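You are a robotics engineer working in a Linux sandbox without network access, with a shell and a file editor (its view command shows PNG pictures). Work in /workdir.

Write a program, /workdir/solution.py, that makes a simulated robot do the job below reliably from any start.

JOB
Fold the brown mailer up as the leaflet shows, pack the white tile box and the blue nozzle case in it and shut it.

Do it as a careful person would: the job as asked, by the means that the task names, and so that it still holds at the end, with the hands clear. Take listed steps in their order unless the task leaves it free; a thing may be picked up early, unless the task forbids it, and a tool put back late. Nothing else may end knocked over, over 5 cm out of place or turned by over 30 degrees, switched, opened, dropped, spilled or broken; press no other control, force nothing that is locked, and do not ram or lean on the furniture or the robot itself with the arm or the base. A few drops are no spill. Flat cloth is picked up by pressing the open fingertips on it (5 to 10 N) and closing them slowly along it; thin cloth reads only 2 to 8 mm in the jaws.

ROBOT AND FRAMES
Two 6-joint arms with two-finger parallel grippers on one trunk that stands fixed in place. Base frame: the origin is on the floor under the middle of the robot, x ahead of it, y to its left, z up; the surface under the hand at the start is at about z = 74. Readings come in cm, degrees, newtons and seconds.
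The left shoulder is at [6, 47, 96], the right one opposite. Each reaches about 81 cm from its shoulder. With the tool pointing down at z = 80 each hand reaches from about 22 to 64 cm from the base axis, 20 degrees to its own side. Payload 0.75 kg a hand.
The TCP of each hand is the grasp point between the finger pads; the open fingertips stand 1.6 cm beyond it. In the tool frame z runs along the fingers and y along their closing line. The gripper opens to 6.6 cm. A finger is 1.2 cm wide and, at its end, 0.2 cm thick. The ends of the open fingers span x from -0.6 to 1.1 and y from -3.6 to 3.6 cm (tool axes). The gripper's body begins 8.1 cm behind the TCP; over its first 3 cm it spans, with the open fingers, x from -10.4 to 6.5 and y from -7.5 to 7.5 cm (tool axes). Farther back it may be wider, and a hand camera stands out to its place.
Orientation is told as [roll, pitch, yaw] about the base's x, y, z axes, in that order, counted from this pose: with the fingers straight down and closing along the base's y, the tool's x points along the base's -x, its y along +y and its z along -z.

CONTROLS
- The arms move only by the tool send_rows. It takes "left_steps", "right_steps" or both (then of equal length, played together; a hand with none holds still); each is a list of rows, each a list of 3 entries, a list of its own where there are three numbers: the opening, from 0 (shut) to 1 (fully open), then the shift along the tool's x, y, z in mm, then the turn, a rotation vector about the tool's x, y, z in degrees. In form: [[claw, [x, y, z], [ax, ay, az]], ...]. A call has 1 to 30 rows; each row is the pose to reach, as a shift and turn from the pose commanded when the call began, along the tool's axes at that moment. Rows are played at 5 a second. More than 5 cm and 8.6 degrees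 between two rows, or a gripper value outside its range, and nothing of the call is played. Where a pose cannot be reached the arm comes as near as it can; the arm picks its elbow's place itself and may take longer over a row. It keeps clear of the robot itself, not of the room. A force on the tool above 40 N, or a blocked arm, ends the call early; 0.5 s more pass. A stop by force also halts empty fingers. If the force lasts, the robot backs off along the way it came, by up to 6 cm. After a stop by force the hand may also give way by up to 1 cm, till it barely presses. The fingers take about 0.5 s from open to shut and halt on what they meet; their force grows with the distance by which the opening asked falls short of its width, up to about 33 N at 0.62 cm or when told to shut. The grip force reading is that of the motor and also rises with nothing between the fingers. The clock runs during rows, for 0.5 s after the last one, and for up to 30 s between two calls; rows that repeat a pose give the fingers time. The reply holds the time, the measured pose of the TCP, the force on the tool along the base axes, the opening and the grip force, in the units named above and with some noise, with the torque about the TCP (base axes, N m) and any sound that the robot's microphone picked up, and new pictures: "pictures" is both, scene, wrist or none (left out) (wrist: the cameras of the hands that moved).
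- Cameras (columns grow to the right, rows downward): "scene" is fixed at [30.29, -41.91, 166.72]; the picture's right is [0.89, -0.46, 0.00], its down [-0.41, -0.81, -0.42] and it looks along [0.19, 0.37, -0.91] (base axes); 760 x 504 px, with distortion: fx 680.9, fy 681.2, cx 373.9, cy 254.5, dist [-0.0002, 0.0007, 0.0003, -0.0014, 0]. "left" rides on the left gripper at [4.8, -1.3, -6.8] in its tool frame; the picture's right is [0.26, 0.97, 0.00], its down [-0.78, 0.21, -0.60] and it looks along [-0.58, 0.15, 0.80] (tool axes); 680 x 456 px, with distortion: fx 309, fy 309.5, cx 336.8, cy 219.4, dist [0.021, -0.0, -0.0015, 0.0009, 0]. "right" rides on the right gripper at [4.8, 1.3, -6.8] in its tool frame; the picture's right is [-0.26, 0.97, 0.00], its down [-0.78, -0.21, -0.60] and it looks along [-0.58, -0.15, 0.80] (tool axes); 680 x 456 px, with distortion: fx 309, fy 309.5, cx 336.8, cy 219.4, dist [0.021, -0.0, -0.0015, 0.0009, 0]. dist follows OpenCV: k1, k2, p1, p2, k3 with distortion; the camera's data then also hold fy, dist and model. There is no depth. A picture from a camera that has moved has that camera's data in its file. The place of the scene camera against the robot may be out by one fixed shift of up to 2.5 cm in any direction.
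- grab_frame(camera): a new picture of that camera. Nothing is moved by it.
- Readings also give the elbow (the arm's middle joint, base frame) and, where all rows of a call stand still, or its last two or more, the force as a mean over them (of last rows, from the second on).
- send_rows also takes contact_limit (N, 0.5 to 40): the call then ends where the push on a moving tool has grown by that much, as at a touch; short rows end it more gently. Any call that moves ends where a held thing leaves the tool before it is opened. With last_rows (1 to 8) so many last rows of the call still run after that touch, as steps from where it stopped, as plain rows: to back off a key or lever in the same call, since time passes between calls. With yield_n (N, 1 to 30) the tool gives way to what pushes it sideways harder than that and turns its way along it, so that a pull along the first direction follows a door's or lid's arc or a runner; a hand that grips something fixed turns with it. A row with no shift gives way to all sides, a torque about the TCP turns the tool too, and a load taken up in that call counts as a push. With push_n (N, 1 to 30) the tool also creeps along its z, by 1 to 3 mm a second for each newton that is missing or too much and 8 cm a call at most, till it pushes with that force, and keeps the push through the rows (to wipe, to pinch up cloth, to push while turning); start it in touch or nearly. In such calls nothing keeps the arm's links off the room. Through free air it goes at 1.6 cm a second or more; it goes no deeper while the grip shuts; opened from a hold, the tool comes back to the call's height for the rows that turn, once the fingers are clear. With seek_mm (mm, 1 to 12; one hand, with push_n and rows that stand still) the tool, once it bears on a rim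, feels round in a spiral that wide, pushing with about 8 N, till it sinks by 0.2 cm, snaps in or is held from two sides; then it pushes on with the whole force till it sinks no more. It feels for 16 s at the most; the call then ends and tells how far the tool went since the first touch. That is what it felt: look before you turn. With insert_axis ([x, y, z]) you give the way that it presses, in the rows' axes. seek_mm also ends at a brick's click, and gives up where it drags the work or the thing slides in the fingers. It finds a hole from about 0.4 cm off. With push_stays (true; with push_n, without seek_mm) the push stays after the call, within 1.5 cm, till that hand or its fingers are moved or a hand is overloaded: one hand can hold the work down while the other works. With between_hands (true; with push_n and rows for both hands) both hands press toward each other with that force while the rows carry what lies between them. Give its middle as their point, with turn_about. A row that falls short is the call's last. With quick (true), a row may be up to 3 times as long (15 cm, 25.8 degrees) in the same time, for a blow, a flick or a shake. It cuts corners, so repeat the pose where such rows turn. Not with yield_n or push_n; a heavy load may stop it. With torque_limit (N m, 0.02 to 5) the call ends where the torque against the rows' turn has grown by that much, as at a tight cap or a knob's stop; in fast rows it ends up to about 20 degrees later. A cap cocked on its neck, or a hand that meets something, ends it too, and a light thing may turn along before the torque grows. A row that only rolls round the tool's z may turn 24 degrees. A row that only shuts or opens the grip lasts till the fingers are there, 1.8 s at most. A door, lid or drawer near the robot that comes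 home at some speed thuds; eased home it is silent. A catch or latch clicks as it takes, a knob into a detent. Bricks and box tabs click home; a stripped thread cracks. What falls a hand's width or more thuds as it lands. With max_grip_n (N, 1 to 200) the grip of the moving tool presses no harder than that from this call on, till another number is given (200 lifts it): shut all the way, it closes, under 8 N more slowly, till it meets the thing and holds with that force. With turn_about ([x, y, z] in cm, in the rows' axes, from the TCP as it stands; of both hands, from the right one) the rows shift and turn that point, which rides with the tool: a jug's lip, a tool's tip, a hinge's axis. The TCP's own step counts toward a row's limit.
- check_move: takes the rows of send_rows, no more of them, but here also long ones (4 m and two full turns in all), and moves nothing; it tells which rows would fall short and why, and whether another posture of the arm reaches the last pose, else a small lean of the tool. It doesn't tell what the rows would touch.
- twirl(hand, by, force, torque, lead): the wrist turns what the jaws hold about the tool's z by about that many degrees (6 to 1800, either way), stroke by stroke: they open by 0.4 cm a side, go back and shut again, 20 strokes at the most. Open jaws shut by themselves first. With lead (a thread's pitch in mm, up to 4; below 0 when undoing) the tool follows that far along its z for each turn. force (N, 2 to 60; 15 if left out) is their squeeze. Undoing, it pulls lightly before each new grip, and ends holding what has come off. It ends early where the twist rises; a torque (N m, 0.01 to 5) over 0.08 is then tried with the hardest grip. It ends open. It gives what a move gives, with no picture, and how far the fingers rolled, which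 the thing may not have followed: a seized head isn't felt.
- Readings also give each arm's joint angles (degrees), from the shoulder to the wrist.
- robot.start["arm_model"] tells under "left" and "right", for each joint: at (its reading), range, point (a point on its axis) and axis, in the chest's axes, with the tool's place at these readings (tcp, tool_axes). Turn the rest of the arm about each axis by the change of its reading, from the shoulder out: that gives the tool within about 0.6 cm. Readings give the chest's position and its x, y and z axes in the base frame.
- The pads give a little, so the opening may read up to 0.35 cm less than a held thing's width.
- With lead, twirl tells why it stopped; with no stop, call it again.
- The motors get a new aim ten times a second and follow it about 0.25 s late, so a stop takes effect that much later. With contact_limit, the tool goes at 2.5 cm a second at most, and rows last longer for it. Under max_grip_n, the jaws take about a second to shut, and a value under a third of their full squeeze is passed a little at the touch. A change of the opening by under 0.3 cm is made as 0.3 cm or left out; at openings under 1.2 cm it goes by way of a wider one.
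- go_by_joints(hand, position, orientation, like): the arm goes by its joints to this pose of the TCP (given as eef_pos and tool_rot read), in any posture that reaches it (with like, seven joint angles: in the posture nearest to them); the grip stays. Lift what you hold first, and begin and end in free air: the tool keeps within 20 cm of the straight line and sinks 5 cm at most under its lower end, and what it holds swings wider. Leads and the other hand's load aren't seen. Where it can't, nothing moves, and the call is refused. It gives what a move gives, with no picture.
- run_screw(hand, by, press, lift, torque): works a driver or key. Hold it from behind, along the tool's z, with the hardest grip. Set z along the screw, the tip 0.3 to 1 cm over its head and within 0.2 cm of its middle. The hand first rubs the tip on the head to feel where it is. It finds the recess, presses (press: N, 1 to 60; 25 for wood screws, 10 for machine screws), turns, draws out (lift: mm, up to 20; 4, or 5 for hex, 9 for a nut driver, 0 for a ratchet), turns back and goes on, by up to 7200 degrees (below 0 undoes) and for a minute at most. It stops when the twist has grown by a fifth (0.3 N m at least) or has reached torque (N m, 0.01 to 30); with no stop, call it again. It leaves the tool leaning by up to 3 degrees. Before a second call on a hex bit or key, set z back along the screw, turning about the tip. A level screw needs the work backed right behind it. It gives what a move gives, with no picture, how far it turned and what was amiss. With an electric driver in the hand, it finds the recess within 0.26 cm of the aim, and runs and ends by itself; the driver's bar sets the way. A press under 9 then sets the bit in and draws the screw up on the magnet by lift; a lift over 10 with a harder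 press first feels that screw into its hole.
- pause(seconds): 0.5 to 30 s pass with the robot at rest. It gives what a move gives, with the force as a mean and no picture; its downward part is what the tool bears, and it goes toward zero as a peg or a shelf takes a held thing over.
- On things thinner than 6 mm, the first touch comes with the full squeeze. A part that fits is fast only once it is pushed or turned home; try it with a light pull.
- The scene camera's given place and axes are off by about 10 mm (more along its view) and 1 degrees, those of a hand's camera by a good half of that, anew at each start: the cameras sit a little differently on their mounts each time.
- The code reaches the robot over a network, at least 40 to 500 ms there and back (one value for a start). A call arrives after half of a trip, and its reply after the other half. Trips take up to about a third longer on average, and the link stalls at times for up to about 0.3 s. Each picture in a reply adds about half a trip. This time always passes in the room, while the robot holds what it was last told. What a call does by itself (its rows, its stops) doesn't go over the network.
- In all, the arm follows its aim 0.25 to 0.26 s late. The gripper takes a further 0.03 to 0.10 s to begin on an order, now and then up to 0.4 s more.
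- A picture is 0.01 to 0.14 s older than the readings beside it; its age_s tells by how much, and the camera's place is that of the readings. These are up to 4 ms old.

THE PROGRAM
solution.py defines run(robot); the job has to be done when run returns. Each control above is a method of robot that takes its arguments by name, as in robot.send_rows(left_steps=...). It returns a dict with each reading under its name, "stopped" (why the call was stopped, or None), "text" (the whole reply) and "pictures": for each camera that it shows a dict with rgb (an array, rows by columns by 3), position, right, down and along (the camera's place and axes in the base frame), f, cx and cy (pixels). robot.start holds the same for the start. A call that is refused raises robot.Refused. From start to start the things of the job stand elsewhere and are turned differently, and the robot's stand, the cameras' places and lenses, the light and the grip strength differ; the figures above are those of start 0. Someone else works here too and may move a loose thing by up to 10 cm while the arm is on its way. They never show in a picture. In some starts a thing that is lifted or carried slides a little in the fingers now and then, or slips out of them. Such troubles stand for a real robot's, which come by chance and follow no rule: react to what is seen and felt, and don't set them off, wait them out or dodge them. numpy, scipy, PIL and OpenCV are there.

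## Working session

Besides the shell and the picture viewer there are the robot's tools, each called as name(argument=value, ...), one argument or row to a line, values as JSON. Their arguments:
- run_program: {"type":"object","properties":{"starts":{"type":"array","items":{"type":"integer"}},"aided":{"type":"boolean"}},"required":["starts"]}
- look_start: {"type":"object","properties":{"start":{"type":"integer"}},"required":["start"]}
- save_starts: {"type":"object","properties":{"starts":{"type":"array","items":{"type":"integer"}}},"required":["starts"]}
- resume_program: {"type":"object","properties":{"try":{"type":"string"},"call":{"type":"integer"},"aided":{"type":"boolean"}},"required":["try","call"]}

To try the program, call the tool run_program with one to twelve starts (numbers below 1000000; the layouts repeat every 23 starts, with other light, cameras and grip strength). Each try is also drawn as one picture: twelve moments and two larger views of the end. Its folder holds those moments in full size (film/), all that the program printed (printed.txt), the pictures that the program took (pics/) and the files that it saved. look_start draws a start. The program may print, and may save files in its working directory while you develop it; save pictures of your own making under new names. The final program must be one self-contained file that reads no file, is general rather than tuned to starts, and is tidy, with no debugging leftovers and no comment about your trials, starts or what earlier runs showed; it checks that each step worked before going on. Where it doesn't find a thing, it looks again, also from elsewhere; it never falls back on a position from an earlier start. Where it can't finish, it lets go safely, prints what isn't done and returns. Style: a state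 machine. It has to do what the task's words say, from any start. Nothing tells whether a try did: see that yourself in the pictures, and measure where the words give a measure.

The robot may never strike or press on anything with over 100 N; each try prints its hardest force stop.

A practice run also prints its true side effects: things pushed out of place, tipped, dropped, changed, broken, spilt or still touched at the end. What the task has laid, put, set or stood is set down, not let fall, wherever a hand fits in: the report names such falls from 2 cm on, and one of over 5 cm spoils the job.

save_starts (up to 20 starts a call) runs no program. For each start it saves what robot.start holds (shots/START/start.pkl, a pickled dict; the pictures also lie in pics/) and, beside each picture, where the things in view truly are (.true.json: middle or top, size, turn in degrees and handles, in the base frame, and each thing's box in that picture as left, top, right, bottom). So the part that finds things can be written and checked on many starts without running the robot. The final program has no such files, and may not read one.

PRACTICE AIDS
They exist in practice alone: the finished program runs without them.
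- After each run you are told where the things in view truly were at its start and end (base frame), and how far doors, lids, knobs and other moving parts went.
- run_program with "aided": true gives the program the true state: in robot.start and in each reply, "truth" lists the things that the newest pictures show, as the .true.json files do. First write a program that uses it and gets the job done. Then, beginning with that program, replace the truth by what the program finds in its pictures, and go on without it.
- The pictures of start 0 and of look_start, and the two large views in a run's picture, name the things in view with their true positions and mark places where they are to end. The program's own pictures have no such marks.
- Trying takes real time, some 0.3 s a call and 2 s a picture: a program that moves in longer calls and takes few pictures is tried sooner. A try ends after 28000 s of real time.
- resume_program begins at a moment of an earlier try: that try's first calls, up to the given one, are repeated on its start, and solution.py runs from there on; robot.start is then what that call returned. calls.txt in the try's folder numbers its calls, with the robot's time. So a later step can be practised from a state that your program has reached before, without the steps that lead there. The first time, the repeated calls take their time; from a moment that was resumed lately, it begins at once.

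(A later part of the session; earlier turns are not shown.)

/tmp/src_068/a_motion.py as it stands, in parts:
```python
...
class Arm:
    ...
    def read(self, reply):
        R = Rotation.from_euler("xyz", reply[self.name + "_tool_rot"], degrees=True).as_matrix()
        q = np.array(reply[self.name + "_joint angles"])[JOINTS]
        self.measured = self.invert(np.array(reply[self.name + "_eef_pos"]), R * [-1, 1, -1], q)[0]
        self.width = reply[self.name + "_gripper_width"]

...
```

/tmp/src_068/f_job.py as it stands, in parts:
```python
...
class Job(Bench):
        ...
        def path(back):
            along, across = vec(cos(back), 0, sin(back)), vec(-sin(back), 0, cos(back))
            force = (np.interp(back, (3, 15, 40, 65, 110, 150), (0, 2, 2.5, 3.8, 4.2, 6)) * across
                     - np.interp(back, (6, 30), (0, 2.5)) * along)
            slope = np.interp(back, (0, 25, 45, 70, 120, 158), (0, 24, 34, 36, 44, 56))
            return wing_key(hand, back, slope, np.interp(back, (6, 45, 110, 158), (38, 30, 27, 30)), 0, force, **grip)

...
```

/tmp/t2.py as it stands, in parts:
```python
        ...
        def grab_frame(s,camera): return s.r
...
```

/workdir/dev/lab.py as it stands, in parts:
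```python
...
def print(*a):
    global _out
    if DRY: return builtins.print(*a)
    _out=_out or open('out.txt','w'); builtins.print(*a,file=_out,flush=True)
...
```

resume_program(
  try="069_start119",
  call=365,
  aided=true,
)

```text
start 119: the program ran to its end; ended at 620 s after 7 calls; force stops 1, the hardest at 40 N; side effects: none; picture: runs/073_start119/film.png
truly, at the start (base frame, cm): brown mailer middle [38.1, -17.0, 74.1], turned -98.0 degrees; white tile box middle [50.1, 10.6, 74.8], turned -98.0 degrees; brown mailer inside top [38.5, -17.1, 74.3], turned -98.0 degrees; blue nozzle case middle [51.2, -37.6, 74.9], turned -77.0 degrees; brown mailer right inner wall middle [35.5, -34.9, 74.1], turned to -0.0 degrees (shut 90.0, open 0.0); brown mailer right wall top middle [35.9, -31.6, 74.1], turned to -0.0 degrees (shut 90.0, open 0.0); brown mailer right outer wall middle [36.4, -28.3, 74.1], turned to -0.0 degrees (shut 90.0, open 0.0); brown mailer right back ear middle [44.1, -28.0, 74.1], turned to 0.0 degrees (shut 90.0, open 0.0); brown mailer left inner wall middle [40.8, 0.9, 74.1], turned to -0.0 degrees (shut 90.0, open 0.0); brown mailer left wall top middle [40.3, -2.4, 74.1], turned to -0.0 degrees (shut 90.0, open 0.0); brown mailer left front ear middle [32.2, -6.0, 74.1], turned to -0.0 degrees (shut 90.0, open 0.0); brown mailer left outer wall middle [39.8, -5.7, 74.1], turned to -0.0 degrees (shut 90.0, open 0.0); brown mailer right lid wing middle [51.8, -28.6, 74.1], turned to 0.0 degrees (shut 90.0, open 0.0); brown mailer right front ear middle [29.2, -25.8, 74.1], turned to -0.0 degrees (shut 90.0, open 0.0); brown mailer left back ear middle [47.1, -8.2, 74.1], turned to 0.0 degrees (shut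 90.0, open 0.0); brown mailer back wall middle [45.8, -18.2, 74.1], turned to -0.0 degrees (shut 90.0, open 0.0)
truly, at the end (base frame, cm): brown mailer middle [37.0, -0.6, 74.2], turned -89.0 degrees; white tile box middle [37.5, 4.0, 75.1], turned -9.0 degrees; brown mailer inside top [37.4, -0.6, 74.3], turned -89.0 degrees; blue nozzle case middle [37.3, -3.1, 75.2], turned 179.0 degrees; brown mailer back wall middle [41.7, -0.5, 77.2], turned to 89.3 degrees (shut 90.0, open 0.0); brown mailer right inner wall middle [37.1, -8.2, 77.2], turned to 84.4 degrees (shut 90.0, open 0.0); brown mailer front wall middle [32.3, -0.7, 77.2], turned to 90.6 degrees (shut 90.0, open 0.0); brown mailer right outer wall middle [37.1, -8.9, 77.2], turned to 89.6 degrees (shut 90.0, open 0.0); brown mailer right wall top middle [37.1, -8.6, 80.2], turned to 94.9 degrees (shut 90.0, open 0.0); brown mailer left inner wall middle [36.8, 7.0, 77.3], turned to 94.2 degrees (shut 90.0, open 0.0); brown mailer lid middle [45.0, -0.4, 83.3], turned to -46.1 degrees (shut 90.0, open 0.0); brown mailer left outer wall middle [36.8, 7.8, 77.2], turned to 89.6 degrees (shut 90.0, open 0.0); brown mailer left wall top middle [36.8, 7.4, 80.3], turned to 85.1 degrees (shut 90.0, open 0.0); brown mailer right lid wing middle [45.1, -9.8, 83.3], turned to 1.2 degrees (shut 90.0, open 0.0); brown mailer left lid wing middle [44.3, 8.9, 83.8], turned to 17.1 degrees (shut 90.0, open 0.0); brown mailer tuck flap middle [50.2, -0.3, 88.2], turned to 0.0 degrees (shut 90.0, open 0.0)
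truly, parts that move: brown mailer right inner wall turns from 90 (shut) to 0 (open) degrees: -0 at the start, -0 to 117.6 on the way, 84.4 at the end; brown mailer right wall top turns from 90 (shut) to 0 (open) degrees: -0 at the start, -0 to 99.4 on the way, 94.9 at the end; brown mailer right outer wall turns from 90 (shut) to 0 (open) degrees: -0 at the start, -0 to 90.5 on the way, 89.6 at the end; brown mailer right back ear turns from 90 (shut) to 0 (open) degrees: 0 at the start, -18.2 to 172 on the way, 89.4 at the end; brown mailer left inner wall turns from 90 (shut) to 0 (open) degrees: -0 at the start, -0 to 117.5 on the way, 94.2 at the end; brown mailer left wall top turns from 90 (shut) to 0 (open) degrees: -0 at the start, -0 to 99 on the way, 85.1 at the end; brown mailer left front ear turns from 90 (shut) to 0 (open) degrees: -0 at the start, -0 to 172 on the way, 89.4 at the end; brown mailer left outer wall turns from 90 (shut) to 0 (open) degrees: -0 at the start, -0 to 90.5 on the way, 89.6 at the end
```

```bash
cd /workdir; cat $(ls -d runs/*_start119 | tail -1)/out.txt
```

```text
[37.58, -3.16, 76.24] 3.95
start [('white tile box', [37.4, 2.3, 75.2], 0.0), ('blue nozzle case', [37.2, -3.1, 75.3], 179.0), ('brown mailer', [37.1, -0.2, 74.2], -90.0)]
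[37.57, -3.12, 76.25] 4.73
opened [('white tile box', [37.5, 4.0, 75.1], -9.0), ('blue nozzle case', [37.3, -3.1, 75.2], 179.0), ('brown mailer', [37.0, -0.6, 74.2], -89.0)]
```

```bash
cd /workdir && cat > solution.py <<'E'
import sys; sys.path.insert(0,'/workdir/dev')
from lab import *
def run(robot):
    def show(tag):
        T={}
        for c in('scene','left','right'):
            r=robot.grab_frame(camera=c); T.update({t['name']:t for t in r['truth']})
        print(tag,[(n,T[n]['centre'],T[n]['yaw']) for n in('white tile box','blue nozzle case','brown mailer') if n in T])
    show('start')
    r=robot.send_rows(right_steps=[[0,[0,0,0],[0,0,0]]]*5); print(r['right_eef_pos'],r['right_gripper_width']); show('waited')
    for w in(4.35,4.7,5.1):
        r=robot.send_rows(right_steps=[[w/6.6,[0,0,0],[0,0,0]]]*3); print(r['right_eef_pos'],r['right_gripper_width']); show(w)
E
```

```text
(no output)
```

resume_program(
  try="069_start119",
  call=365,
  aided=true,
)

```text
start 119: the program ran to its end; ended at 629 s after 19 calls; force stops 0; side effects: none; picture: runs/074_start119/film.png
truly, at the start (base frame, cm): brown mailer middle [38.1, -17.0, 74.1], turned -98.0 degrees; white tile box middle [50.1, 10.6, 74.8], turned -98.0 degrees; brown mailer inside top [38.5, -17.1, 74.3], turned -98.0 degrees; blue nozzle case middle [51.2, -37.6, 74.9], turned -77.0 degrees; brown mailer right inner wall middle [35.5, -34.9, 74.1], turned to -0.0 degrees (shut 90.0, open 0.0); brown mailer right wall top middle [35.9, -31.6, 74.1], turned to -0.0 degrees (shut 90.0, open 0.0); brown mailer right outer wall middle [36.4, -28.3, 74.1], turned to -0.0 degrees (shut 90.0, open 0.0); brown mailer right back ear middle [44.1, -28.0, 74.1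], turned to 0.0 degrees (shut 90.0, open 0.0); brown mailer left inner wall middle [40.8, 0.9, 74.1], turned to -0.0 degrees (shut 90.0, open 0.0); brown mailer left wall top middle [40.3, -2.4, 74.1], turned to -0.0 degrees (shut 90.0, open 0.0); brown mailer left front ear middle [32.2, -6.0, 74.1], turned to -0.0 degrees (shut 90.0, open 0.0); brown mailer left outer wall middle [39.8, -5.7, 74.1], turned to -0.0 degrees (shut 90.0, open 0.0); brown mailer right lid wing middle [51.8, -28.6, 74.1], turned to 0.0 degrees (shut 90.0, open 0.0); brown mailer right front ear middle [29.2, -25.8, 74.1], turned to -0.0 degrees (shut 90.0, open 0.0); brown mailer left back ear middle [47.1, -8.2, 74.1], turned to 0.0 degrees (shut 90.0, open 0.0); brown mailer back wall middle [45.8, -18.2, 74.1], turned to -0.0 degrees (shut 90.0, open 0.0)
truly, at the end (base frame, cm): brown mailer middle [37.0, -0.7, 74.1], turned -89.0 degrees; white tile box middle [37.5, 3.1, 75.1], turned -4.0 degrees; brown mailer inside top [37.4, -0.6, 74.3], turned -89.0 degrees; blue nozzle case middle [37.2, -3.2, 75.2], turned 180.0 degrees; brown mailer back wall middle [41.7, -0.6, 77.2], turned to 89.3 degrees (shut 90.0, open 0.0); brown mailer right inner wall middle [37.1, -8.3, 77.2], turned to 84.5 degrees (shut 90.0, open 0.0); brown mailer front wall middle [32.4, -0.7, 77.2], turned to 90.6 degrees (shut 90.0, open 0.0); brown mailer right outer wall middle [37.1, -9.0, 77.2], turned to 89.6 degrees (shut 90.0, open 0.0); brown mailer right wall top middle [37.1, -8.7, 80.2], turned to 94.8 degrees (shut 90.0, open 0.0); brown mailer left inner wall middle [37.0, 7.0, 77.3], turned to 94.2 degrees (shut 90.0, open 0.0); brown mailer lid middle [45.0, -0.6, 83.3], turned to -46.3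 degrees (shut 90.0, open 0.0); brown mailer left outer wall middle [36.9, 7.7, 77.2], turned to 89.6 degrees (shut 90.0, open 0.0); brown mailer left wall top middle [36.9, 7.4, 80.3], turned to 85.1 degrees (shut 90.0, open 0.0); brown mailer right lid wing middle [45.0, -10.0, 83.3], turned to 1.2 degrees (shut 90.0, open 0.0); brown mailer left lid wing middle [44.5, 8.7, 83.7], turned to 17.1 degrees (shut 90.0, open 0.0); brown mailer tuck flap middle [50.3, -0.5, 88.2], turned to 0.0 degrees (shut 90.0, open 0.0)
truly, parts that move: brown mailer right inner wall turns from 90 (shut) to 0 (open) degrees: -0 at the start, -0 to 84.5 on the way, 84.5 at the end; brown mailer right wall top turns from 90 (shut) to 0 (open) degrees: -0 at the start, -0 to 94.9 on the way, 94.8 at the end; brown mailer right outer wall turns from 90 (shut) to 0 (open) degrees: -0 at the start, -0 to 89.6 on the way, 89.6 at the end; brown mailer right back ear turns from 90 (shut) to 0 (open) degrees: 0 at the start, 0 to 0 on the way, 0 at the end; brown mailer left inner wall turns from 90 (shut) to 0 (open) degrees: -0 at the start, -0 to 94.2 on the way, 94.2 at the end; brown mailer left wall top turns from 90 (shut) to 0 (open) degrees: -0 at the start, -0 to 85.1 on the way, 85.1 at the end; brown mailer left front ear turns from 90 (shut) to 0 (open) degrees: -0 at the start, -0 to -0 on the way, -0 at the end; brown mailer left outer wall turns from 90 (shut) to 0 (open) degrees: -0 at the start, -0 to 89.6 on the way, 89.6 at the end
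```

```bash
cd /workdir; cat $(ls -d runs/*_start119 | tail -1)/out.txt
```

```text
start [('white tile box', [37.4, 2.3, 75.2], 0.0), ('blue nozzle case', [37.2, -3.1, 75.3], 179.0), ('brown mailer', [37.1, -0.2, 74.2], -90.0)]
[37.57, -3.18, 76.19] 3.95
waited [('white tile box', [37.4, 2.3, 75.2], 0.0), ('blue nozzle case', [37.2, -3.1, 75.2], 179.0), ('brown mailer', [37.1, -0.2, 74.2], -90.0)]
[37.58, -3.2, 76.2] 4.34
4.35 [('white tile box', [37.5, 3.2, 75.2], -4.0), ('blue nozzle case', [37.2, -3.2, 75.2], 180.0), ('brown mailer', [37.0, -0.5, 74.2], -90.0)]
[37.58, -3.2, 76.13] 4.73
4.7 [('white tile box', [37.5, 3.2, 75.1], -4.0), ('blue nozzle case', [37.2, -3.2, 75.2], 180.0), ('brown mailer', [37.0, -0.5, 74.1], -90.0)]
[37.59, -3.17, 76.12] 5.12
5.1 [('white tile box', [37.5, 3.1, 75.1], -4.0), ('blue nozzle case', [37.2, -3.2, 75.2], 180.0), ('brown mailer', [37.0, -0.7, 74.1], -89.0)]
```

```bash
cd /workdir && python3 - <<'E'
s=open('solution.py').read()
s=s[:s.index("    r=robot.send_rows(right_steps=[[0,")]+'''    for w in(3.85,4.2,4.55):
        r=robot.send_rows(right_steps=[[w/6.6,[0,0,0],[0,0,0]]]*2); print(r['right_eef_pos'],r['right_gripper_width'],r['right_grasp_force']); show(w)
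'''
open('solution.py','w').write(s)
E
```

```text
(no output)
```

resume_program(
  try="069_start119",
  call=365,
  aided=true,
)

```text
start 119: the program ran to its end; ended at 625 s after 15 calls; force stops 0; side effects: none; picture: runs/075_start119/film.png
truly, at the start (base frame, cm): brown mailer middle [38.1, -17.0, 74.1], turned -98.0 degrees; white tile box middle [50.1, 10.6, 74.8], turned -98.0 degrees; brown mailer inside top [38.5, -17.1, 74.3], turned -98.0 degrees; blue nozzle case middle [51.2, -37.6, 74.9], turned -77.0 degrees; brown mailer right inner wall middle [35.5, -34.9, 74.1], turned to -0.0 degrees (shut 90.0, open 0.0); brown mailer right wall top middle [35.9, -31.6, 74.1], turned to -0.0 degrees (shut 90.0, open 0.0); brown mailer right outer wall middle [36.4, -28.3, 74.1], turned to -0.0 degrees (shut 90.0, open 0.0); brown mailer right back ear middle [44.1, -28.0, 74.1], turned to 0.0 degrees (shut 90.0, open 0.0); brown mailer left inner wall middle [40.8, 0.9, 74.1], turned to -0.0 degrees (shut 90.0, open 0.0); brown mailer left wall top middle [40.3, -2.4, 74.1], turned to -0.0 degrees (shut 90.0, open 0.0); brown mailer left front ear middle [32.2, -6.0, 74.1], turned to -0.0 degrees (shut 90.0, open 0.0); brown mailer left outer wall middle [39.8, -5.7, 74.1], turned to -0.0 degrees (shut 90.0, open 0.0); brown mailer right lid wing middle [51.8, -28.6, 74.1], turned to 0.0 degrees (shut 90.0, open 0.0); brown mailer right front ear middle [29.2, -25.8, 74.1], turned to -0.0 degrees (shut 90.0, open 0.0); brown mailer left back ear middle [47.1, -8.2, 74.1], turned to 0.0 degrees (shut 90.0, open 0.0); brown mailer back wall middle [45.8, -18.2, 74.1], turned to -0.0 degrees (shut 90.0, open 0.0)
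truly, at the end (base frame, cm): brown mailer middle [37.0, -0.5, 74.2], turned -90.0 degrees; white tile box middle [37.4, 2.6, 75.1], turned 0.0 degrees; brown mailer inside top [37.4, -0.5, 74.3], turned -90.0 degrees; blue nozzle case middle [37.2, -3.2, 75.2], turned 180.0 degrees; brown mailer back wall middle [41.7, -0.5, 77.2], turned to 89.4 degrees (shut 90.0, open 0.0); brown mailer right inner wall middle [37.1, -8.2, 77.2], turned to 84.5 degrees (shut 90.0, open 0.0); brown mailer right outer wall middle [37.1, -8.9, 77.2], turned to 89.6 degrees (shut 90.0, open 0.0); brown mailer front wall middle [32.4, -0.6, 77.2], turned to 90.6 degrees (shut 90.0, open 0.0); brown mailer right wall top middle [37.1, -8.6, 80.2], turned to 94.8 degrees (shut 90.0, open 0.0); brown mailer left inner wall middle [37.0, 7.1, 77.3], turned to 94.2 degrees (shut 90.0, open 0.0); brown mailer lid middle [45.0, -0.5, 83.3], turned to -46.2 degrees (shut 90.0, open 0.0); brown mailer left outer wall middle [37.0, 7.8, 77.2], turned to 89.6 degrees (shut 90.0, open 0.0); brown mailer left wall top middle [37.0, 7.5, 80.3], turned to 85.1 degrees (shut 90.0, open 0.0); brown mailer right lid wing middle [45.0, -9.9, 83.3], turned to 1.2 degrees (shut 90.0, open 0.0); brown mailer left lid wing middle [44.5, 8.8, 83.8], turned to 17.1 degrees (shut 90.0, open 0.0); brown mailer tuck flap middle [50.3, -0.5, 88.2], turned to 0.0 degrees (shut 90.0, open 0.0)
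truly, parts that move: brown mailer right inner wall turns from 90 (shut) to 0 (open) degrees: -0 at the start, -0 to 84.5 on the way, 84.5 at the end; brown mailer right wall top turns from 90 (shut) to 0 (open) degrees: -0 at the start, -0 to 94.9 on the way, 94.8 at the end; brown mailer right outer wall turns from 90 (shut) to 0 (open) degrees: -0 at the start, -0 to 89.6 on the way, 89.6 at the end; brown mailer right back ear turns from 90 (shut) to 0 (open) degrees: 0 at the start, 0 to 0 on the way, 0 at the end; brown mailer left inner wall turns from 90 (shut) to 0 (open) degrees: -0 at the start, -0 to 94.2 on the way, 94.2 at the end; brown mailer left wall top turns from 90 (shut) to 0 (open) degrees: -0 at the start, -0 to 85.1 on the way, 85.1 at the end; brown mailer left front ear turns from 90 (shut) to 0 (open) degrees: -0 at the start, -0 to -0 on the way, -0 at the end; brown mailer left outer wall turns from 90 (shut) to 0 (open) degrees: -0 at the start, -0 to 89.6 on the way, 89.6 at the end
```

```bash
cd /workdir; cat $(ls -d runs/*_start119 | tail -1)/out.txt
```

```text
start [('white tile box', [37.4, 2.3, 75.2], 0.0), ('blue nozzle case', [37.2, -3.1, 75.3], 179.0), ('brown mailer', [37.1, -0.2, 74.2], -90.0)]
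[37.59, -3.17, 76.21] 3.95 6.2
3.85 [('white tile box', [37.4, 2.3, 75.2], 0.0), ('blue nozzle case', [37.2, -3.1, 75.3], 179.0), ('brown mailer', [37.1, -0.2, 74.2], -90.0)]
[37.6, -3.17, 76.2] 4.21 0.0
4.2 [('white tile box', [37.4, 2.6, 75.1], 0.0), ('blue nozzle case', [37.2, -3.2, 75.2], 180.0), ('brown mailer', [37.0, -0.5, 74.2], -90.0)]
[37.59, -3.18, 76.2] 4.52 0.0
4.55 [('white tile box', [37.4, 2.6, 75.1], 0.0), ('blue nozzle case', [37.2, -3.2, 75.2], 180.0), ('brown mailer', [37.0, -0.5, 74.2], -90.0)]
```

```bash
cd /workdir && wc -l src/*.py && cat src/a_motion.py
```

```text
  330 src/a_motion.py
   58 src/b_mailer.py
  256 src/c_vision.py
  164 src/d_cameras.py
  324 src/e_bench.py
  753 src/f_job.py
 1885 total
import copy
import cv2
import numpy as np
from collections import Counter, namedtuple
from contextlib import suppress
from enum import Enum
from scipy.optimize import least_squares
from scipy.spatial import cKDTree
from scipy.spatial.transform import Rotation

# Units are cm, degrees and newtons throughout.
EX, EY, EZ = np.eye(3)
ZERO = np.zeros(3)
TABLE = 74
SIDE = {"left": 1, "right": -1}
OTHER = {"left": "right", "right": "left"}


class Trouble(Exception):
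    """A step cannot be finished."""


def require(condition, complaint):
    if not condition:
        raise Trouble(complaint)


# ---------------------------------------------------------------- geometry

def sin(a):
    return np.sin(np.radians(a))


def cos(a):
    return np.cos(np.radians(a))


def vec(*v):
    return np.array(v, float)


def norm(v):
    return float(np.linalg.norm(v))


def unit(v):
    return np.asarray(v, float) / norm(v)


def rot(v):
    """Rotation matrix of a rotation vector."""
    return cv2.Rodrigues(np.radians(np.asarray(v, float)))[0]


def rotvec(R):
    return Rotation.from_matrix(R).as_rotvec(degrees=True)


def heading(v):
    return float(np.degrees(np.arctan2(v[1], v[0])))


def wrap(angle, period=360):
    return (angle + period / 2) % period - period / 2


def tool(z, x):
    """Tool axes with the fingers along z and the camera side toward x."""
    z = unit(z)
    x = unit(x - z * (x @ z))
    return np.stack([x, np.cross(z, x), z], 1)


def aim(hand, azimuth, elevation, roll):
    """Tool axes for a hand that reaches in from its own side of the mailer.

    Azimuth swings the wrist toward the lid. At roll 0 the camera hangs below
    the fingers, at -90 it faces the robot, at 180 it is on top."""
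    s = SIDE[hand]
    flat = vec(sin(azimuth), s * cos(azimuth), 0)
    below = flat * sin(elevation) - EZ * cos(elevation)
    across = vec(cos(azimuth), -s * sin(azimuth), 0)
    return tool(-flat * cos(elevation) - EZ * sin(elevation), below * cos(roll) + across * sin(roll))


# -------------------------------------------------------------------- arms

# A goal for a hand in the mailer's frame: the point midway between the
# fingertips, the tool's axes, the opening and the force that it is to exert.
Key = namedtuple("Key", "p R grip force", defaults=[ZERO])

TIP = 1.6
HALF_OPENING = 3.3
JOINTS = [0, 1, 3, 4, 5, 6]
JOINT_STIFFNESS = vec(.75, 4, 4, .175, .65, .175)
JOINT_LAG = vec(.18, .75, .5, .1, .3, .25)
JOINT_SAG = vec(0, .45, -.1, 0, .1, 0)


def pad_key(p, R, grip=0, force=ZERO):
    """The key that has p midway between the ends of the pads."""
    return Key(p - .45 * R[:, 0], R, grip, force)


def finger_key(p, R, grip, side, force=ZERO):
    """The key that puts the pad of the finger on the given side at p."""
    return pad_key(p - R[:, 1] * np.sign(R[:, 1] @ side) * HALF_OPENING * grip, R, grip, force)


def shifted(key, by):
    return key._replace(p=key.p + by)


class Arm:
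    """Kinematics of one arm, its calibration and what it has been told."""

    def __init__(self, name, start):
        model = start["arm_model"][name]
        chest = vec(0, 0, round(start["chest position"][2]))
        self.name = name
        self.zero = np.array(model["at"])[JOINTS]
        self.limits = np.array(model["range"])[JOINTS]
        self.points = np.array(model["point"])[JOINTS] + chest
        self.axes = np.array([unit(a) for a in np.array(model["axis"])[JOINTS]])
        self.tcp = np.array(model["tcp"]) + chest
        self.tcp_axes = Rotation.from_matrix(np.array(model["tool_axes"]).T).as_matrix()
        self.shoulder = vec(6, 47 * SIDE[name], chest[2])
        # Joint offsets, camera shift and turn, shoulder shift and turn.
        self.errors = np.zeros(18)
        self.grip = 1.0
        self.lagging = np.zeros(6)
        self.trim = np.zeros(6)
        self.read(start)
        self.reset()

    def chain(self, q):
        R, t, points, axes = np.eye(3), ZERO, [], []
        for point, axis, angle in zip(self.points, self.axes, q - self.zero):
            points.append(R @ point + t)
            axes.append(R @ axis)
            Q = rot(axis * angle)
            t, R = t + R @ (point - Q @ point), R @ Q
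        return R @ self.tcp + t, R @ self.tcp_axes, np.array(points), np.array(axes)

    def invert(self, p, R, q):
        """Joint angles near q for a pose as the motors read it, and what is left over."""
        weight = vec(1, 1, 1, .3, .3, .3)
        for _ in range(40):
            p_now, R_now, points, axes = self.chain(q)
            miss = np.r_[p - p_now, rotvec(R @ R_now.T)] * weight
            if norm(miss) < .005:
                break
            J = np.vstack([np.radians(np.cross(axes, p_now - points)).T, axes.T]) * weight[:, None]
            dq = np.linalg.solve(J.T @ J + 1e-4 * np.eye(6), J.T @ miss)
            q = np.clip(q + dq * min(1, 15 / np.abs(dq).max()), *self.limits.T)
        return q, norm(miss)

    def true_tcp(self, q, errors=None):
        e = self.errors if errors is None else errors
        p, R = self.chain(q + e[:6])[:2]
        B = rot(e[15:])
        return B @ (p - self.shoulder) + self.shoulder + e[12:15], B @ R

    def tip(self, q):
        p, R = self.true_tcp(q)
        return p + TIP * R[:, 2], R

    def solve(self, tip, R, q):
        e = self.errors
        B = rot(e[15:])
        p = B.T @ (tip - TIP * R[:, 2] - self.shoulder - e[12:15]) + self.shoulder
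        q, miss = self.invert(p, B.T @ R, q + e[:6])
        return q - e[:6], miss

    def read(self, reply):
        R = Rotation.from_euler("xyz", reply[self.name + "_tool_rot"], degrees=True).as_matrix()
        q = np.array(reply[self.name + "_joint angles"])[JOINTS]
        self.measured = self.invert(np.array(reply[self.name + "_eef_pos"]), R * [-1, 1, -1], q)[0]
        self.width = reply[self.name + "_gripper_width"]

    def reset(self):
        """At the start and after a stop, the robot's commanded pose is about the one where it stands."""
        self.goal, self.force, self.rests = self.measured.copy(), ZERO, 0
        self.command = self.chain(self.goal)[:2]

    def rest(self):
        """At rest in free air, the arm's miss tells how far the robot's commanded pose is off the one kept here."""
        self.rests += 1
        share = max(1 / self.rests, .12)
        (p, R), (p_goal, R_goal) = self.chain(self.measured)[:2], self.chain(self.goal)[:2]
        self.command = self.command[0] + share * (p - p_goal), rot(share * rotvec(R @ R_goal.T)) @ self.command[1]

    def lead(self, q, force):
        """The pose to command so that the soft joints stand at q and exert this force."""
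        self.lagging = np.clip(self.lagging + (q - self.goal) / .25, -1, 1)
        self.goal, self.force = q, force
        p, R, points, axes = self.chain(q)
        torque = np.cross(axes, p + TIP * R[:, 2] - points) @ force / 100
        return self.chain(q + JOINT_LAG * self.lagging - JOINT_SAG + self.trim + torque / JOINT_STIFFNESS)[:2]


class Rig:
    """Moves both hands through keys that are given in the mailer's frame."""

    def __init__(self, robot):
        self.robot = robot
        self.arms = {name: Arm(name, robot.start) for name in SIDE}
        self.origin, self.axes = vec(35, 0, TABLE), np.eye(3)
        self.clicks = 0

    def call(self, control, **arguments):
        reply = getattr(self.robot, control)(**arguments)
        if "left_eef_pos" in reply:
            for arm in self.arms.values():
                arm.read(reply)
        self.clicks += "heard: click" in reply["text"]
        return reply

    def local(self, p, R):
        return self.axes.T @ (p - self.origin), self.axes.T @ R

    def from_base(self, key):
        """A key that is given in the robot's base frame."""
        return Key(*self.local(key.p, key.R), key.grip, self.axes.T @ key.force)

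    def key(self, hand):
        """What the hand was last told."""
        arm = self.arms[hand]
        return self.from_base(Key(*arm.tip(arm.goal), arm.grip, arm.force))

    def at(self, hand):
        """Where the fingertips have got to."""
        arm = self.arms[hand]
        return self.local(*arm.tip(arm.measured))[0]

    def lag(self, hand):
        return self.key(hand).p - self.at(hand)

    def joints(self, hand, p, R, q):
        q, miss = self.arms[hand].solve(self.origin + self.axes @ p, self.axes @ R, q)
        require(miss < .5, f"a pose is out of the {hand} arm's reach")
        return q

    def posture(self, hand, key):
        """Joint angles for a key with the wrist bent downward, or None if it is out of reach."""
        arm = self.arms[hand]
        for forearm, roll in ((0, 0), (70, -110), (-70, 110), (40, 110), (-40, -110)):
            q, miss = arm.solve(self.origin + self.axes @ key.p, self.axes @ key.R, vec(45, 35, 95, forearm, 50, roll))
            if miss < .1 and q[4] > 0 and q[2] > 25:
                return q
        return None

    def travel(self, paths, **options):
        """Move through free air by the joints; each hand goes through its keys at its own pace."""
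        plan = {}
        for hand, keys in paths.items():
            arm, plan[hand] = self.arms[hand], []
            q, arm.trim = arm.goal, np.zeros(6)
            for key in keys:
                end = self.posture(hand, key)
                require(end is not None, f"a pose is out of the {hand} arm's reach")
                way = [arm.tip(q + (end - q) * u) for u in np.linspace(0, 1, 9)]
                count = int(np.ceil(8 * max(max(norm(b[0] - a[0]) / 3.8, norm(rotvec(a[1].T @ b[1])) / 7.8, .1)
                                            for a, b in zip(way, way[1:]))))
                plan[hand] += [(q + (end - q) * u, key.grip, ZERO) for u in np.arange(1, count + 1) / count]
                q = end
        count = max(map(len, plan.values()))
        self.play({hand: rows + rows[-1:] * (count - len(rows)) for hand, rows in plan.items()}, **options)
        for hand in paths:
            self.arms[hand].rest()

    def go(self, paths, step=.7, turn=6.5, dwell=0, **options):
        """Play each hand's keys in straight lines; keys of the same index are reached together."""
        last = {hand: self.key(hand) for hand in paths}
        plan = {hand: [] for hand in paths}
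        for i in range(max(map(len, paths.values()))):
            goal = {hand: keys[min(i, len(keys) - 1)] for hand, keys in paths.items()}
            count = int(np.ceil(max(max(1, norm(goal[h].p - a.p) / step, norm(rotvec(a.R.T @ goal[h].R)) / turn,
                                        norm((goal[h].force - a.force) * [1, 1, .3]) / 2) for h, a in last.items())))
            for hand, a in last.items():
                b = goal[hand]
                q = plan[hand][-1][0] if plan[hand] else self.arms[hand].goal
                swing = rotvec(a.R.T @ b.R)
                for u in np.arange(1, count + 1) / count:
                    q = self.joints(hand, a.p + (b.p - a.p) * u, a.R @ rot(swing * u), q)
                    plan[hand].append((q, a.grip + (b.grip - a.grip) * u, a.force + (b.force - a.force) * u))
            last = goal
        self.play({hand: rows + rows[-1:] * dwell for hand, rows in plan.items()}, **options)

    def play(self, plan, **options):
        """Send rows of joint goals, opening and force."""
        poses = {hand: [(*self.arms[hand].command, self.arms[hand].grip)] for hand in plan}
        for rows in zip(*plan.values()):
            ends = {h: (*self.arms[h].lead(q, self.axes @ force), grip) for h, (q, grip, force) in zip(plan, rows)}
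            moves = {h: (p - poses[h][-1][0], rotvec(poses[h][-1][1].T @ R)) for h, (p, R, _) in ends.items()}
            count = int(np.ceil(max(max(1, norm(d) / 4.8, norm(w) / 8.3) for d, w in moves.values())))
            for hand, (d, w) in moves.items():
                p, R, _ = poses[hand][-1]
                poses[hand] += [(p + d * u, R @ rot(w * u), ends[hand][2]) for u in np.arange(1, count + 1) / count]
        for i in range(0, len(next(iter(poses.values()))) - 1, 30):
            steps = {}
            for hand, track in poses.items():
                (p0, R0, _), *batch = track[i:i + 31]
                steps[hand + "_steps"] = [[float(np.clip(grip, 0, 1)), (10 * R0.T @ (p - p0)).tolist(),
                                           rotvec(R0.T @ R).tolist()] for p, R, grip in batch]
                self.arms[hand].command, self.arms[hand].grip = batch[-1][:2], batch[-1][2]
            reply = self.call("send_rows", **steps, **options)
            short = [hand for hand in SIDE if hand + " hand out of reach" in reply["text"]]
            for hand in SIDE if reply["stopped"] else short:
                self.arms[hand].reset()
            if reply["stopped"] or short:
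                raise Trouble(f"a move was cut short ({reply['stopped'] or 'out of reach'})")

    def lift(self, hand, by):
        """Take the load off a hand and move it straight away."""
        key = self.key(hand)._replace(force=ZERO)
        self.go({hand: [key, shifted(key, by)]}, step=2)

    def settle(self, *hands, tolerance=.12):
        """In free air, trim the commands until the fingertips are at their goal. The trim lasts till they travel."""
        for _ in range(3):
            off = [hand for hand in hands if norm(self.lag(hand)) > tolerance]
            if not off:
                return
            for arm in map(self.arms.get, off):
                miss = arm.goal - arm.measured
                miss[np.abs(miss) < .06] = 0
                arm.trim = arm.trim + miss * np.where(np.sign(miss) * arm.lagging > .9, .8, .3)
                arm.lagging = np.where(miss != 0, np.sign(miss), arm.lagging)
            self.play({hand: [(self.arms[hand].goal, self.arms[hand].grip, ZERO)] * 2 for hand in off})
```

```bash
cd /workdir && cat src/b_mailer.py src/c_vision.py
```

```text
# ------------------------------------------------------------------ mailer
# The mailer's frame has its origin on the table under the middle of the base,
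# x toward the lid, y to the left. Outlines are those of the flat blank.

CARD = .28
Panel = namedtuple("Panel", "parent hinge out outline")


def arc(x, y, radius, start, end, count):
    return [(x + radius * cos(a), y + radius * sin(a)) for a in np.linspace(start, end, count)]


def mirrored(half):
    return half + [(x, -y) for x, y in half[::-1]]


def lay_out_panels():
    panels = {
        "base": Panel(None, ZERO, EX, mirrored([(-4.64, 8.33), (4.64, 8.33)])),
        "front": Panel("base", -4.64 * EX, -EX, mirrored(arc(-10.7, 0, 1.1, 15, 90, 4) + [(-10.7, 8), (-4.64, 8)])),
        "back": Panel("base", 4.64 * EX, EX, mirrored([(4.64, 8), (10.75, 8)])),
        "lid": Panel("back", 10.75 * EX, EX, mirrored([(10.75, 7.2), (19.7, 7.2)])),
        "tuck": Panel("lid", 19.7 * EX, EX, mirrored([(19.7, 6.7)] + arc(22.9, 4.4, 2.3, 90, 0, 5))),
    }
    ear = [(4.95, 8), (10.55, 8), (10.45, 9.7), (8.9, 12.2), (5.3, 12.2), (4.95, 11.9)]
    wing = [(10.95, 7.2), (11.6, 9.2), (13, 11), (14.9, 12.3), (17.2, 12.3), (19.1, 7.2)]
    for side, s in SIDE.items():
        for name, parent, outline in (
                ("front ear", "front", [(-x, y) for x, y in ear]),
                ("back ear", "back", ear),
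                ("wing", "lid", wing),
                ("outer", "base", [(-4.78, 8.33), (4.78, 8.33), (4.78, 14.43), (-4.78, 14.43)]),
                ("top", side + " outer", [(-4.38, 14.43), (4.38, 14.43), (4.38, 15.1), (-4.38, 15.1)]),
                ("inner", side + " top", [(-4.35, 15.1), (4.35, 15.1), (4.05, 21.05), (-4.05, 21.05)])):
            panels[f"{side} {name}"] = Panel(parent, s * outline[0][1] * EY, s * EY, [(x, s * y) for x, y in outline])
    return panels


PANELS = lay_out_panels()


def fold(angles):
    """Turn and shift of every panel for the given crease angles."""
    poses = {"base": (np.eye(3), ZERO)}
    for name, panel in list(PANELS.items())[1:]:
        R, t = poses[panel.parent]
        Q = rot(np.cross(panel.out, EZ) * angles.get(name, 0))
        hinge = panel.hinge + EZ * CARD / 2
        poses[name] = R @ Q, t + R @ (hinge - Q @ hinge)
    return poses


def spot(angles, name, x, y, z=0.0):
    """Where a point of the flat blank lies once folded, and the way its panel's inner face looks."""
    R, t = fold(angles)[name]
    return R @ vec(x, y, z) + t, R[:, 2]


# ------------------------------------------------------------------ vision

CARD_WARMTH = .125


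def disc(radius):
    return cv2.getStructuringElement(cv2.MORPH_ELLIPSE, (2 * int(radius) + 1,) * 2)


def grid(middle, reach, step, height):
    """Points of a level square, rows along x and columns along y."""
    span = np.arange(-round(reach / step), round(reach / step) + 1) * step
    x, y = np.meshgrid(middle[0] + span, middle[1] + span, indexing="ij")
    return np.stack([x, y, np.full_like(x, height)], -1)


def colour_cast(warmth):
    """How warm the grey table looks in a picture. The card's peak lies a fixed step above the table's."""
    counts, bounds = np.histogram(warmth, 75, (-.1, -.1 + 3 * CARD_WARMTH))
    counts = np.convolve(counts, [1, 2, 1], "same")
    peak = np.argmax(counts[:50] + .9 * counts[25:])
    return bounds[peak:peak + 2].mean()


class View:
    """A picture freed of distortion, sorted into card, table and neither, with its camera's pose."""

    def __init__(self, picture, position, axes, play):
        self.position, self.axes, self.play = position, axes, play
        self.focal, self.middle = vec(picture["f"], picture["fy"]), vec(picture["cx"], picture["cy"])
        lens = np.vstack([np.c_[np.diag(self.focal), self.middle], EZ])
        rgb = cv2.undistort(picture["rgb"], lens, np.array(picture["dist"], float))
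        red, green, blue = cv2.split(cv2.GaussianBlur(rgb.astype(np.float32), (0, 0), .8))
        total = red + green + blue + 20
        warmth, greenness = (red - blue) / total, (2 * green - red - blue) / total
        bright = total > .52 * np.percentile(total, 90)
        self.brown = (warmth - np.float32(colour_cast(warmth[bright]))) / np.float32(CARD_WARMTH)
        neutral = (np.abs(self.brown) < .3) & bright
        lit = neutral | (np.abs(self.brown - 1) < .3)
        self.light = total / np.float32(np.percentile((total * (1 + .35 * self.brown))[lit], 85) if lit.any() else 500)
        self.green = greenness - np.float32(np.median(greenness[lit]) if lit.any() else 0)
        self.card = (self.brown > .5) & (self.light > .25)
        self.table = (np.abs(self.brown) < .3) & (self.light > .55)
        self.votes = self.card.astype(np.float32) - self.table
        self.edges, self.normals = self.trace()

    def trace(self):
        """Points on the border between card and table, and the border's outward normals."""
        card = cv2.morphologyEx(self.card.astype(np.uint8), cv2.MORPH_OPEN, disc(1))
        beside_table = cv2.dilate(cv2.erode(self.table.astype(np.uint8), disc(1)), disc(4))
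        rows, columns = np.nonzero((card > cv2.erode(card, disc(1))) & (beside_table > 0))
        smooth = cv2.GaussianBlur(self.brown, (0, 0), 1.2)
        slope = np.stack([cv2.Sobel(smooth, cv2.CV_32F, *order)[rows, columns] for order in ((1, 0), (0, 1))], 1)
        normals = -slope / (np.linalg.norm(slope, axis=1, keepdims=True) + 1e-9)
        points, across = np.c_[columns, rows], np.linspace(-2.5, 3.5, 13)
        if len(points):
            profile = self.sample(self.brown, points[:, None] + normals[:, None] * across[:, None])
            share = np.clip(profile / np.maximum(profile[:, :1], .6), 0, 1)
            points = points + normals * (across[0] + .5 * share.sum(1, keepdims=True) - .25)
        return points[::2], normals[::2]

    def moved(self, change):
        other = copy.copy(self)
        other.position, other.axes = self.position + change[:3], rot(change[3:]) @ self.axes
        return other

    def project(self, points):
        """Pixels and depths of points; what lies behind the camera falls outside the picture."""
        seen = (points - self.position) @ self.axes
        depth = seen[..., 2:]
        return np.where(depth > 1, seen[..., :2] / np.maximum(depth, 1) * self.focal + self.middle, -9), depth[..., 0]

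    @staticmethod
    def sample(image, pixels):
        return cv2.remap(image.astype(np.float32), pixels.astype(np.float32), None, cv2.INTER_LINEAR)

    def at(self, image, points):
        return self.sample(image, self.project(points)[0])

    def scale(self, point):
        """Pixels to the centimetre at a point."""
        return self.focal[0] / max(norm(point - self.position), 15)

    def silhouette(self, polygons):
        mask = np.zeros(self.card.shape, np.uint8)
        for polygon in polygons:
            seen = (polygon - self.position) @ self.axes
            if seen[:, 2].min() < 1:
                kept = []
                for a, b in zip(seen, np.roll(seen, -1, 0)):
                    if a[2] >= 1:
                        kept.append(a)
                    if (a[2] >= 1) != (b[2] >= 1):
                        kept.append(a + (b - a) * (1 - a[2]) / (b[2] - a[2]))
                seen = np.reshape(kept, (-1, 3))
            if len(seen):
                pixels = seen[:, :2] / seen[:, 2:] * self.focal + self.middle
                cv2.fillPoly(mask, [np.round(8 * pixels).astype(np.int32)], 1, shift=3)
        return mask


def sample_outlines():
    """Evenly spaced points on every panel's outline: panel number, point, direction and outward normal."""
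    samples = []
    for number, corners in enumerate(CORNERS):
        following = np.roll(corners, -1, 0)
        winding = np.sign(np.cross(corners, following)[:, 2].sum())
        for a, b in zip(corners, following):
            count = round(norm(b - a) / .3)
            samples += [(number, a + (b - a) * (i + .5) / count, unit(b - a), winding * np.cross(unit(b - a), EZ))
                        for i in range(count)]
    return [np.array(column) for column in zip(*samples)]


def lineage(name):
    return [name] + lineage(PANELS[name].parent) if name else []


CREASES = list(PANELS)[1:]
CORNERS = [np.array([(x, y, CARD / 2) for x, y in panel.outline]) for panel in PANELS.values()]
OWNER, POINTS, ALONG, OUTWARD = sample_outlines()
MOVED_BY = np.array([[crease in lineage(name) for crease in CREASES] for name in PANELS])


class Mailer:
    """What is known of the mailer: its pose, its crease angles and how uncertain each angle is."""

    def __init__(self, origin, yaw):
        self.origin, self.axes = origin, rot(yaw * EZ)
        self.angles = dict.fromkeys(CREASES, 0.0)
        self.doubt = dict.fromkeys(CREASES, .01)

    def __getitem__(self, crease):
        return self.angles[crease]

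    @property
    def yaw(self):
        return heading(self.axes[:, 0])

    def expect(self, crease, angle, doubt):
        self.angles[crease], self.doubt[crease] = angle, doubt

    def changed(self, change):
        """A copy that is shifted, turned and folded by this much."""
        other = copy.copy(self)
        other.origin, other.axes = self.origin + change[:3], rot(change[3:6]) @ self.axes
        other.angles = {crease: self[crease] + more for crease, more in zip(CREASES, change[6:])}
        return other

    def poses(self):
        return [(self.axes @ R, self.axes @ t + self.origin) for R, t in fold(self.angles).values()]

    def polygons(self):
        return [corners @ R.T + t for corners, (R, t) in zip(CORNERS, self.poses())]

    def cover(self, views):
        """Square centimetres of card less those of table that the model covers in the pictures."""
        polygons = self.polygons()
        return sum(view.votes[view.silhouette(polygons) > 0].sum() / view.scale(self.origin) ** 2 for view in views)

    def misfit(self, view):
        """Square centimetres of table that a picture shows well inside the model's outline."""
        scale = view.scale(self.origin)
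        inside = cv2.distanceTransform(view.silhouette(self.polygons()), cv2.DIST_L2, 3) / scale
        return np.sum(view.table & (inside > .5)) / scale ** 2

    def search(self, view, reach, turn):
        """Slide and turn the outline over a picture to where it fits best. Tells the share of it that is seen."""
        step, size = .5, 30
        ground = grid(self.origin, reach + size, step, self.origin[2])
        votes = view.at(view.votes, ground)
        fits = []
        for angle in np.arange(-turn, turn + 1, 3):
            shape = np.zeros((2 * round(size / step) + 1,) * 2, np.uint8)
            for polygon in self.changed(np.r_[ZERO, angle * EZ, np.zeros(len(CREASES))]).polygons():
                rays = polygon - view.position
                shadow = view.position + rays * (self.origin[2] - view.position[2]) / rays[:, 2:] - self.origin
                cv2.fillPoly(shape, [np.round(8 * (shadow[:, 1::-1] + size) / step).astype(np.int32)], 1, shift=3)
            scores = cv2.matchTemplate(votes, 2 * shape.astype(np.float32) - cv2.dilate(shape, disc(4)), cv2.TM_CCORR)
            place = np.unravel_index(scores.argmax(), scores.shape)
            fits.append((scores[place] / (2 * shape.sum()), angle, *(np.array(place) * step - reach)))
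        share, angle, x, y = max(fits)
        self.origin, self.axes = self.origin + vec(x, y, 0), rot(angle * EZ) @ self.axes
        return share

    def scan(self, views):
        """Try each uncertain crease over its likely range and keep the angle that explains the pictures best."""
        change = np.zeros(6 + len(CREASES))
        loose = [(6 + i, self.doubt[crease]) for i, crease in enumerate(CREASES) if self.doubt[crease] > 9]
        for index, doubt in loose * 2:
            def merit(more):
                change[index] = more
                return self.changed(change).cover(views) - (more / doubt) ** 2
            change[index] = max(np.linspace(-3, 3, 19) * doubt, key=merit)
        return change

    def residuals(self, view, gate):
        """How far the border in a picture lies from the model's outline, with slopes and weights."""
        poses = self.poses()
        R, t = (np.array(part)[OWNER] for part in zip(*poses))
        points, along, outward = (np.einsum("nij,nj->ni", R, v) for v in (POINTS, ALONG, OUTWARD))
        points += t
        normals = np.cross(points - view.position, along)
        normals *= np.sign(np.sum(normals * outward, 1, keepdims=True)) / np.linalg.norm(normals, axis=1, keepdims=True)
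        points += R[:, :, 2] * np.sign(np.sum(normals * R[:, :, 2], 1, keepdims=True)) * CARD / 2
        pixels, depth = view.project(points)
        free = view.at(1 - view.silhouette(self.polygons()), (points + .35 * normals)[None])[0] > .9
        shown = np.flatnonzero(free & (depth > 3))
        if not len(shown) or not len(view.edges):
            return np.zeros(0), np.zeros((0, 12 + len(CREASES))), np.zeros(0)
        flat = (normals[shown] @ view.axes)[:, :2]
        flat /= np.linalg.norm(flat, axis=1, keepdims=True) + 1e-9
        reach = (gate + .15) * view.scale(self.origin) + 1
        distance, nearest = cKDTree(np.c_[pixels[shown], flat * reach]).query(np.c_[view.edges, view.normals * reach])
        matched, i = distance < reach, shown[nearest[distance < reach]]
        P, n, size = points[i], normals[i], depth[i] / view.focal[0]
        rays = np.c_[(view.edges[matched] - view.middle) / view.focal, np.ones(len(i))] @ view.axes.T * depth[i, None]
        miss = np.sum(n * (P - view.position - rays), 1)
        creases = [np.cross(P - Q @ (panel.hinge + EZ * CARD / 2) - s, n) @ (Q @ np.cross(panel.out, EZ))
                   for panel, (Q, s) in list(zip(PANELS.values(), poses))[1:]]
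        slopes = np.c_[n, np.radians(np.cross(P - self.origin, n)), np.radians(creases).T * MOVED_BY[OWNER[i]],
                       -n, -np.radians(np.cross(rays, n))]
        noise = np.maximum(.04 + .3 * size, gate / 6)
        return miss, slopes, size / noise ** 2 / (1 + (3 * miss / gate) ** 2)

    def adjust(self, views, pose_doubt, start=None):
        """Fit pose, creases and cameras to the borders in the pictures. Gives their changes and the information."""
        own = 6 + len(CREASES)
        prior = np.concatenate([pose_doubt, list(self.doubt.values())] + [view.play for view in views]) ** -2.0
        change = np.zeros(len(prior))
        if start is not None:
            change[:own] = start
        for gate in (3, 2.2, 1.6, 1.2, .9, .7, .5, .4, .3, .3, .3):
            information, pull = np.diag(prior), -prior * change
            for k, view in enumerate(views):
                used = np.r_[:own, own + 6 * k:own + 6 * k + 6]
                miss, slopes, weights = self.changed(change).residuals(view.moved(change[used[own:]]), gate)
                information[np.ix_(used, used)] += slopes.T * weights @ slopes
                pull[used] -= slopes.T * weights @ miss
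            change += np.linalg.solve(information, pull)
        return change, information

    def observe(self, views, shift, turn):
        """The mailer as the pictures show it, if it has moved by about this shift and turn."""
        pose_doubt = vec(shift, shift, .03, .5, .5, turn)
        start = self.scan(views)
        if start.any():
            moved = self.adjust(views, pose_doubt, start)[0]
            start = np.r_[moved[:6], self.changed(np.r_[moved[:6], 0 * start[6:]]).scan(views)[6:]]
        change, information = self.adjust(views, pose_doubt, start)
        seen = self.changed(change)
        seen.doubt = dict(zip(CREASES, np.sqrt(np.diag(np.linalg.inv(information)))[6:]))
        seen.origin[2], seen.axes = self.origin[2], rot(seen.yaw * EZ)
        return seen
```

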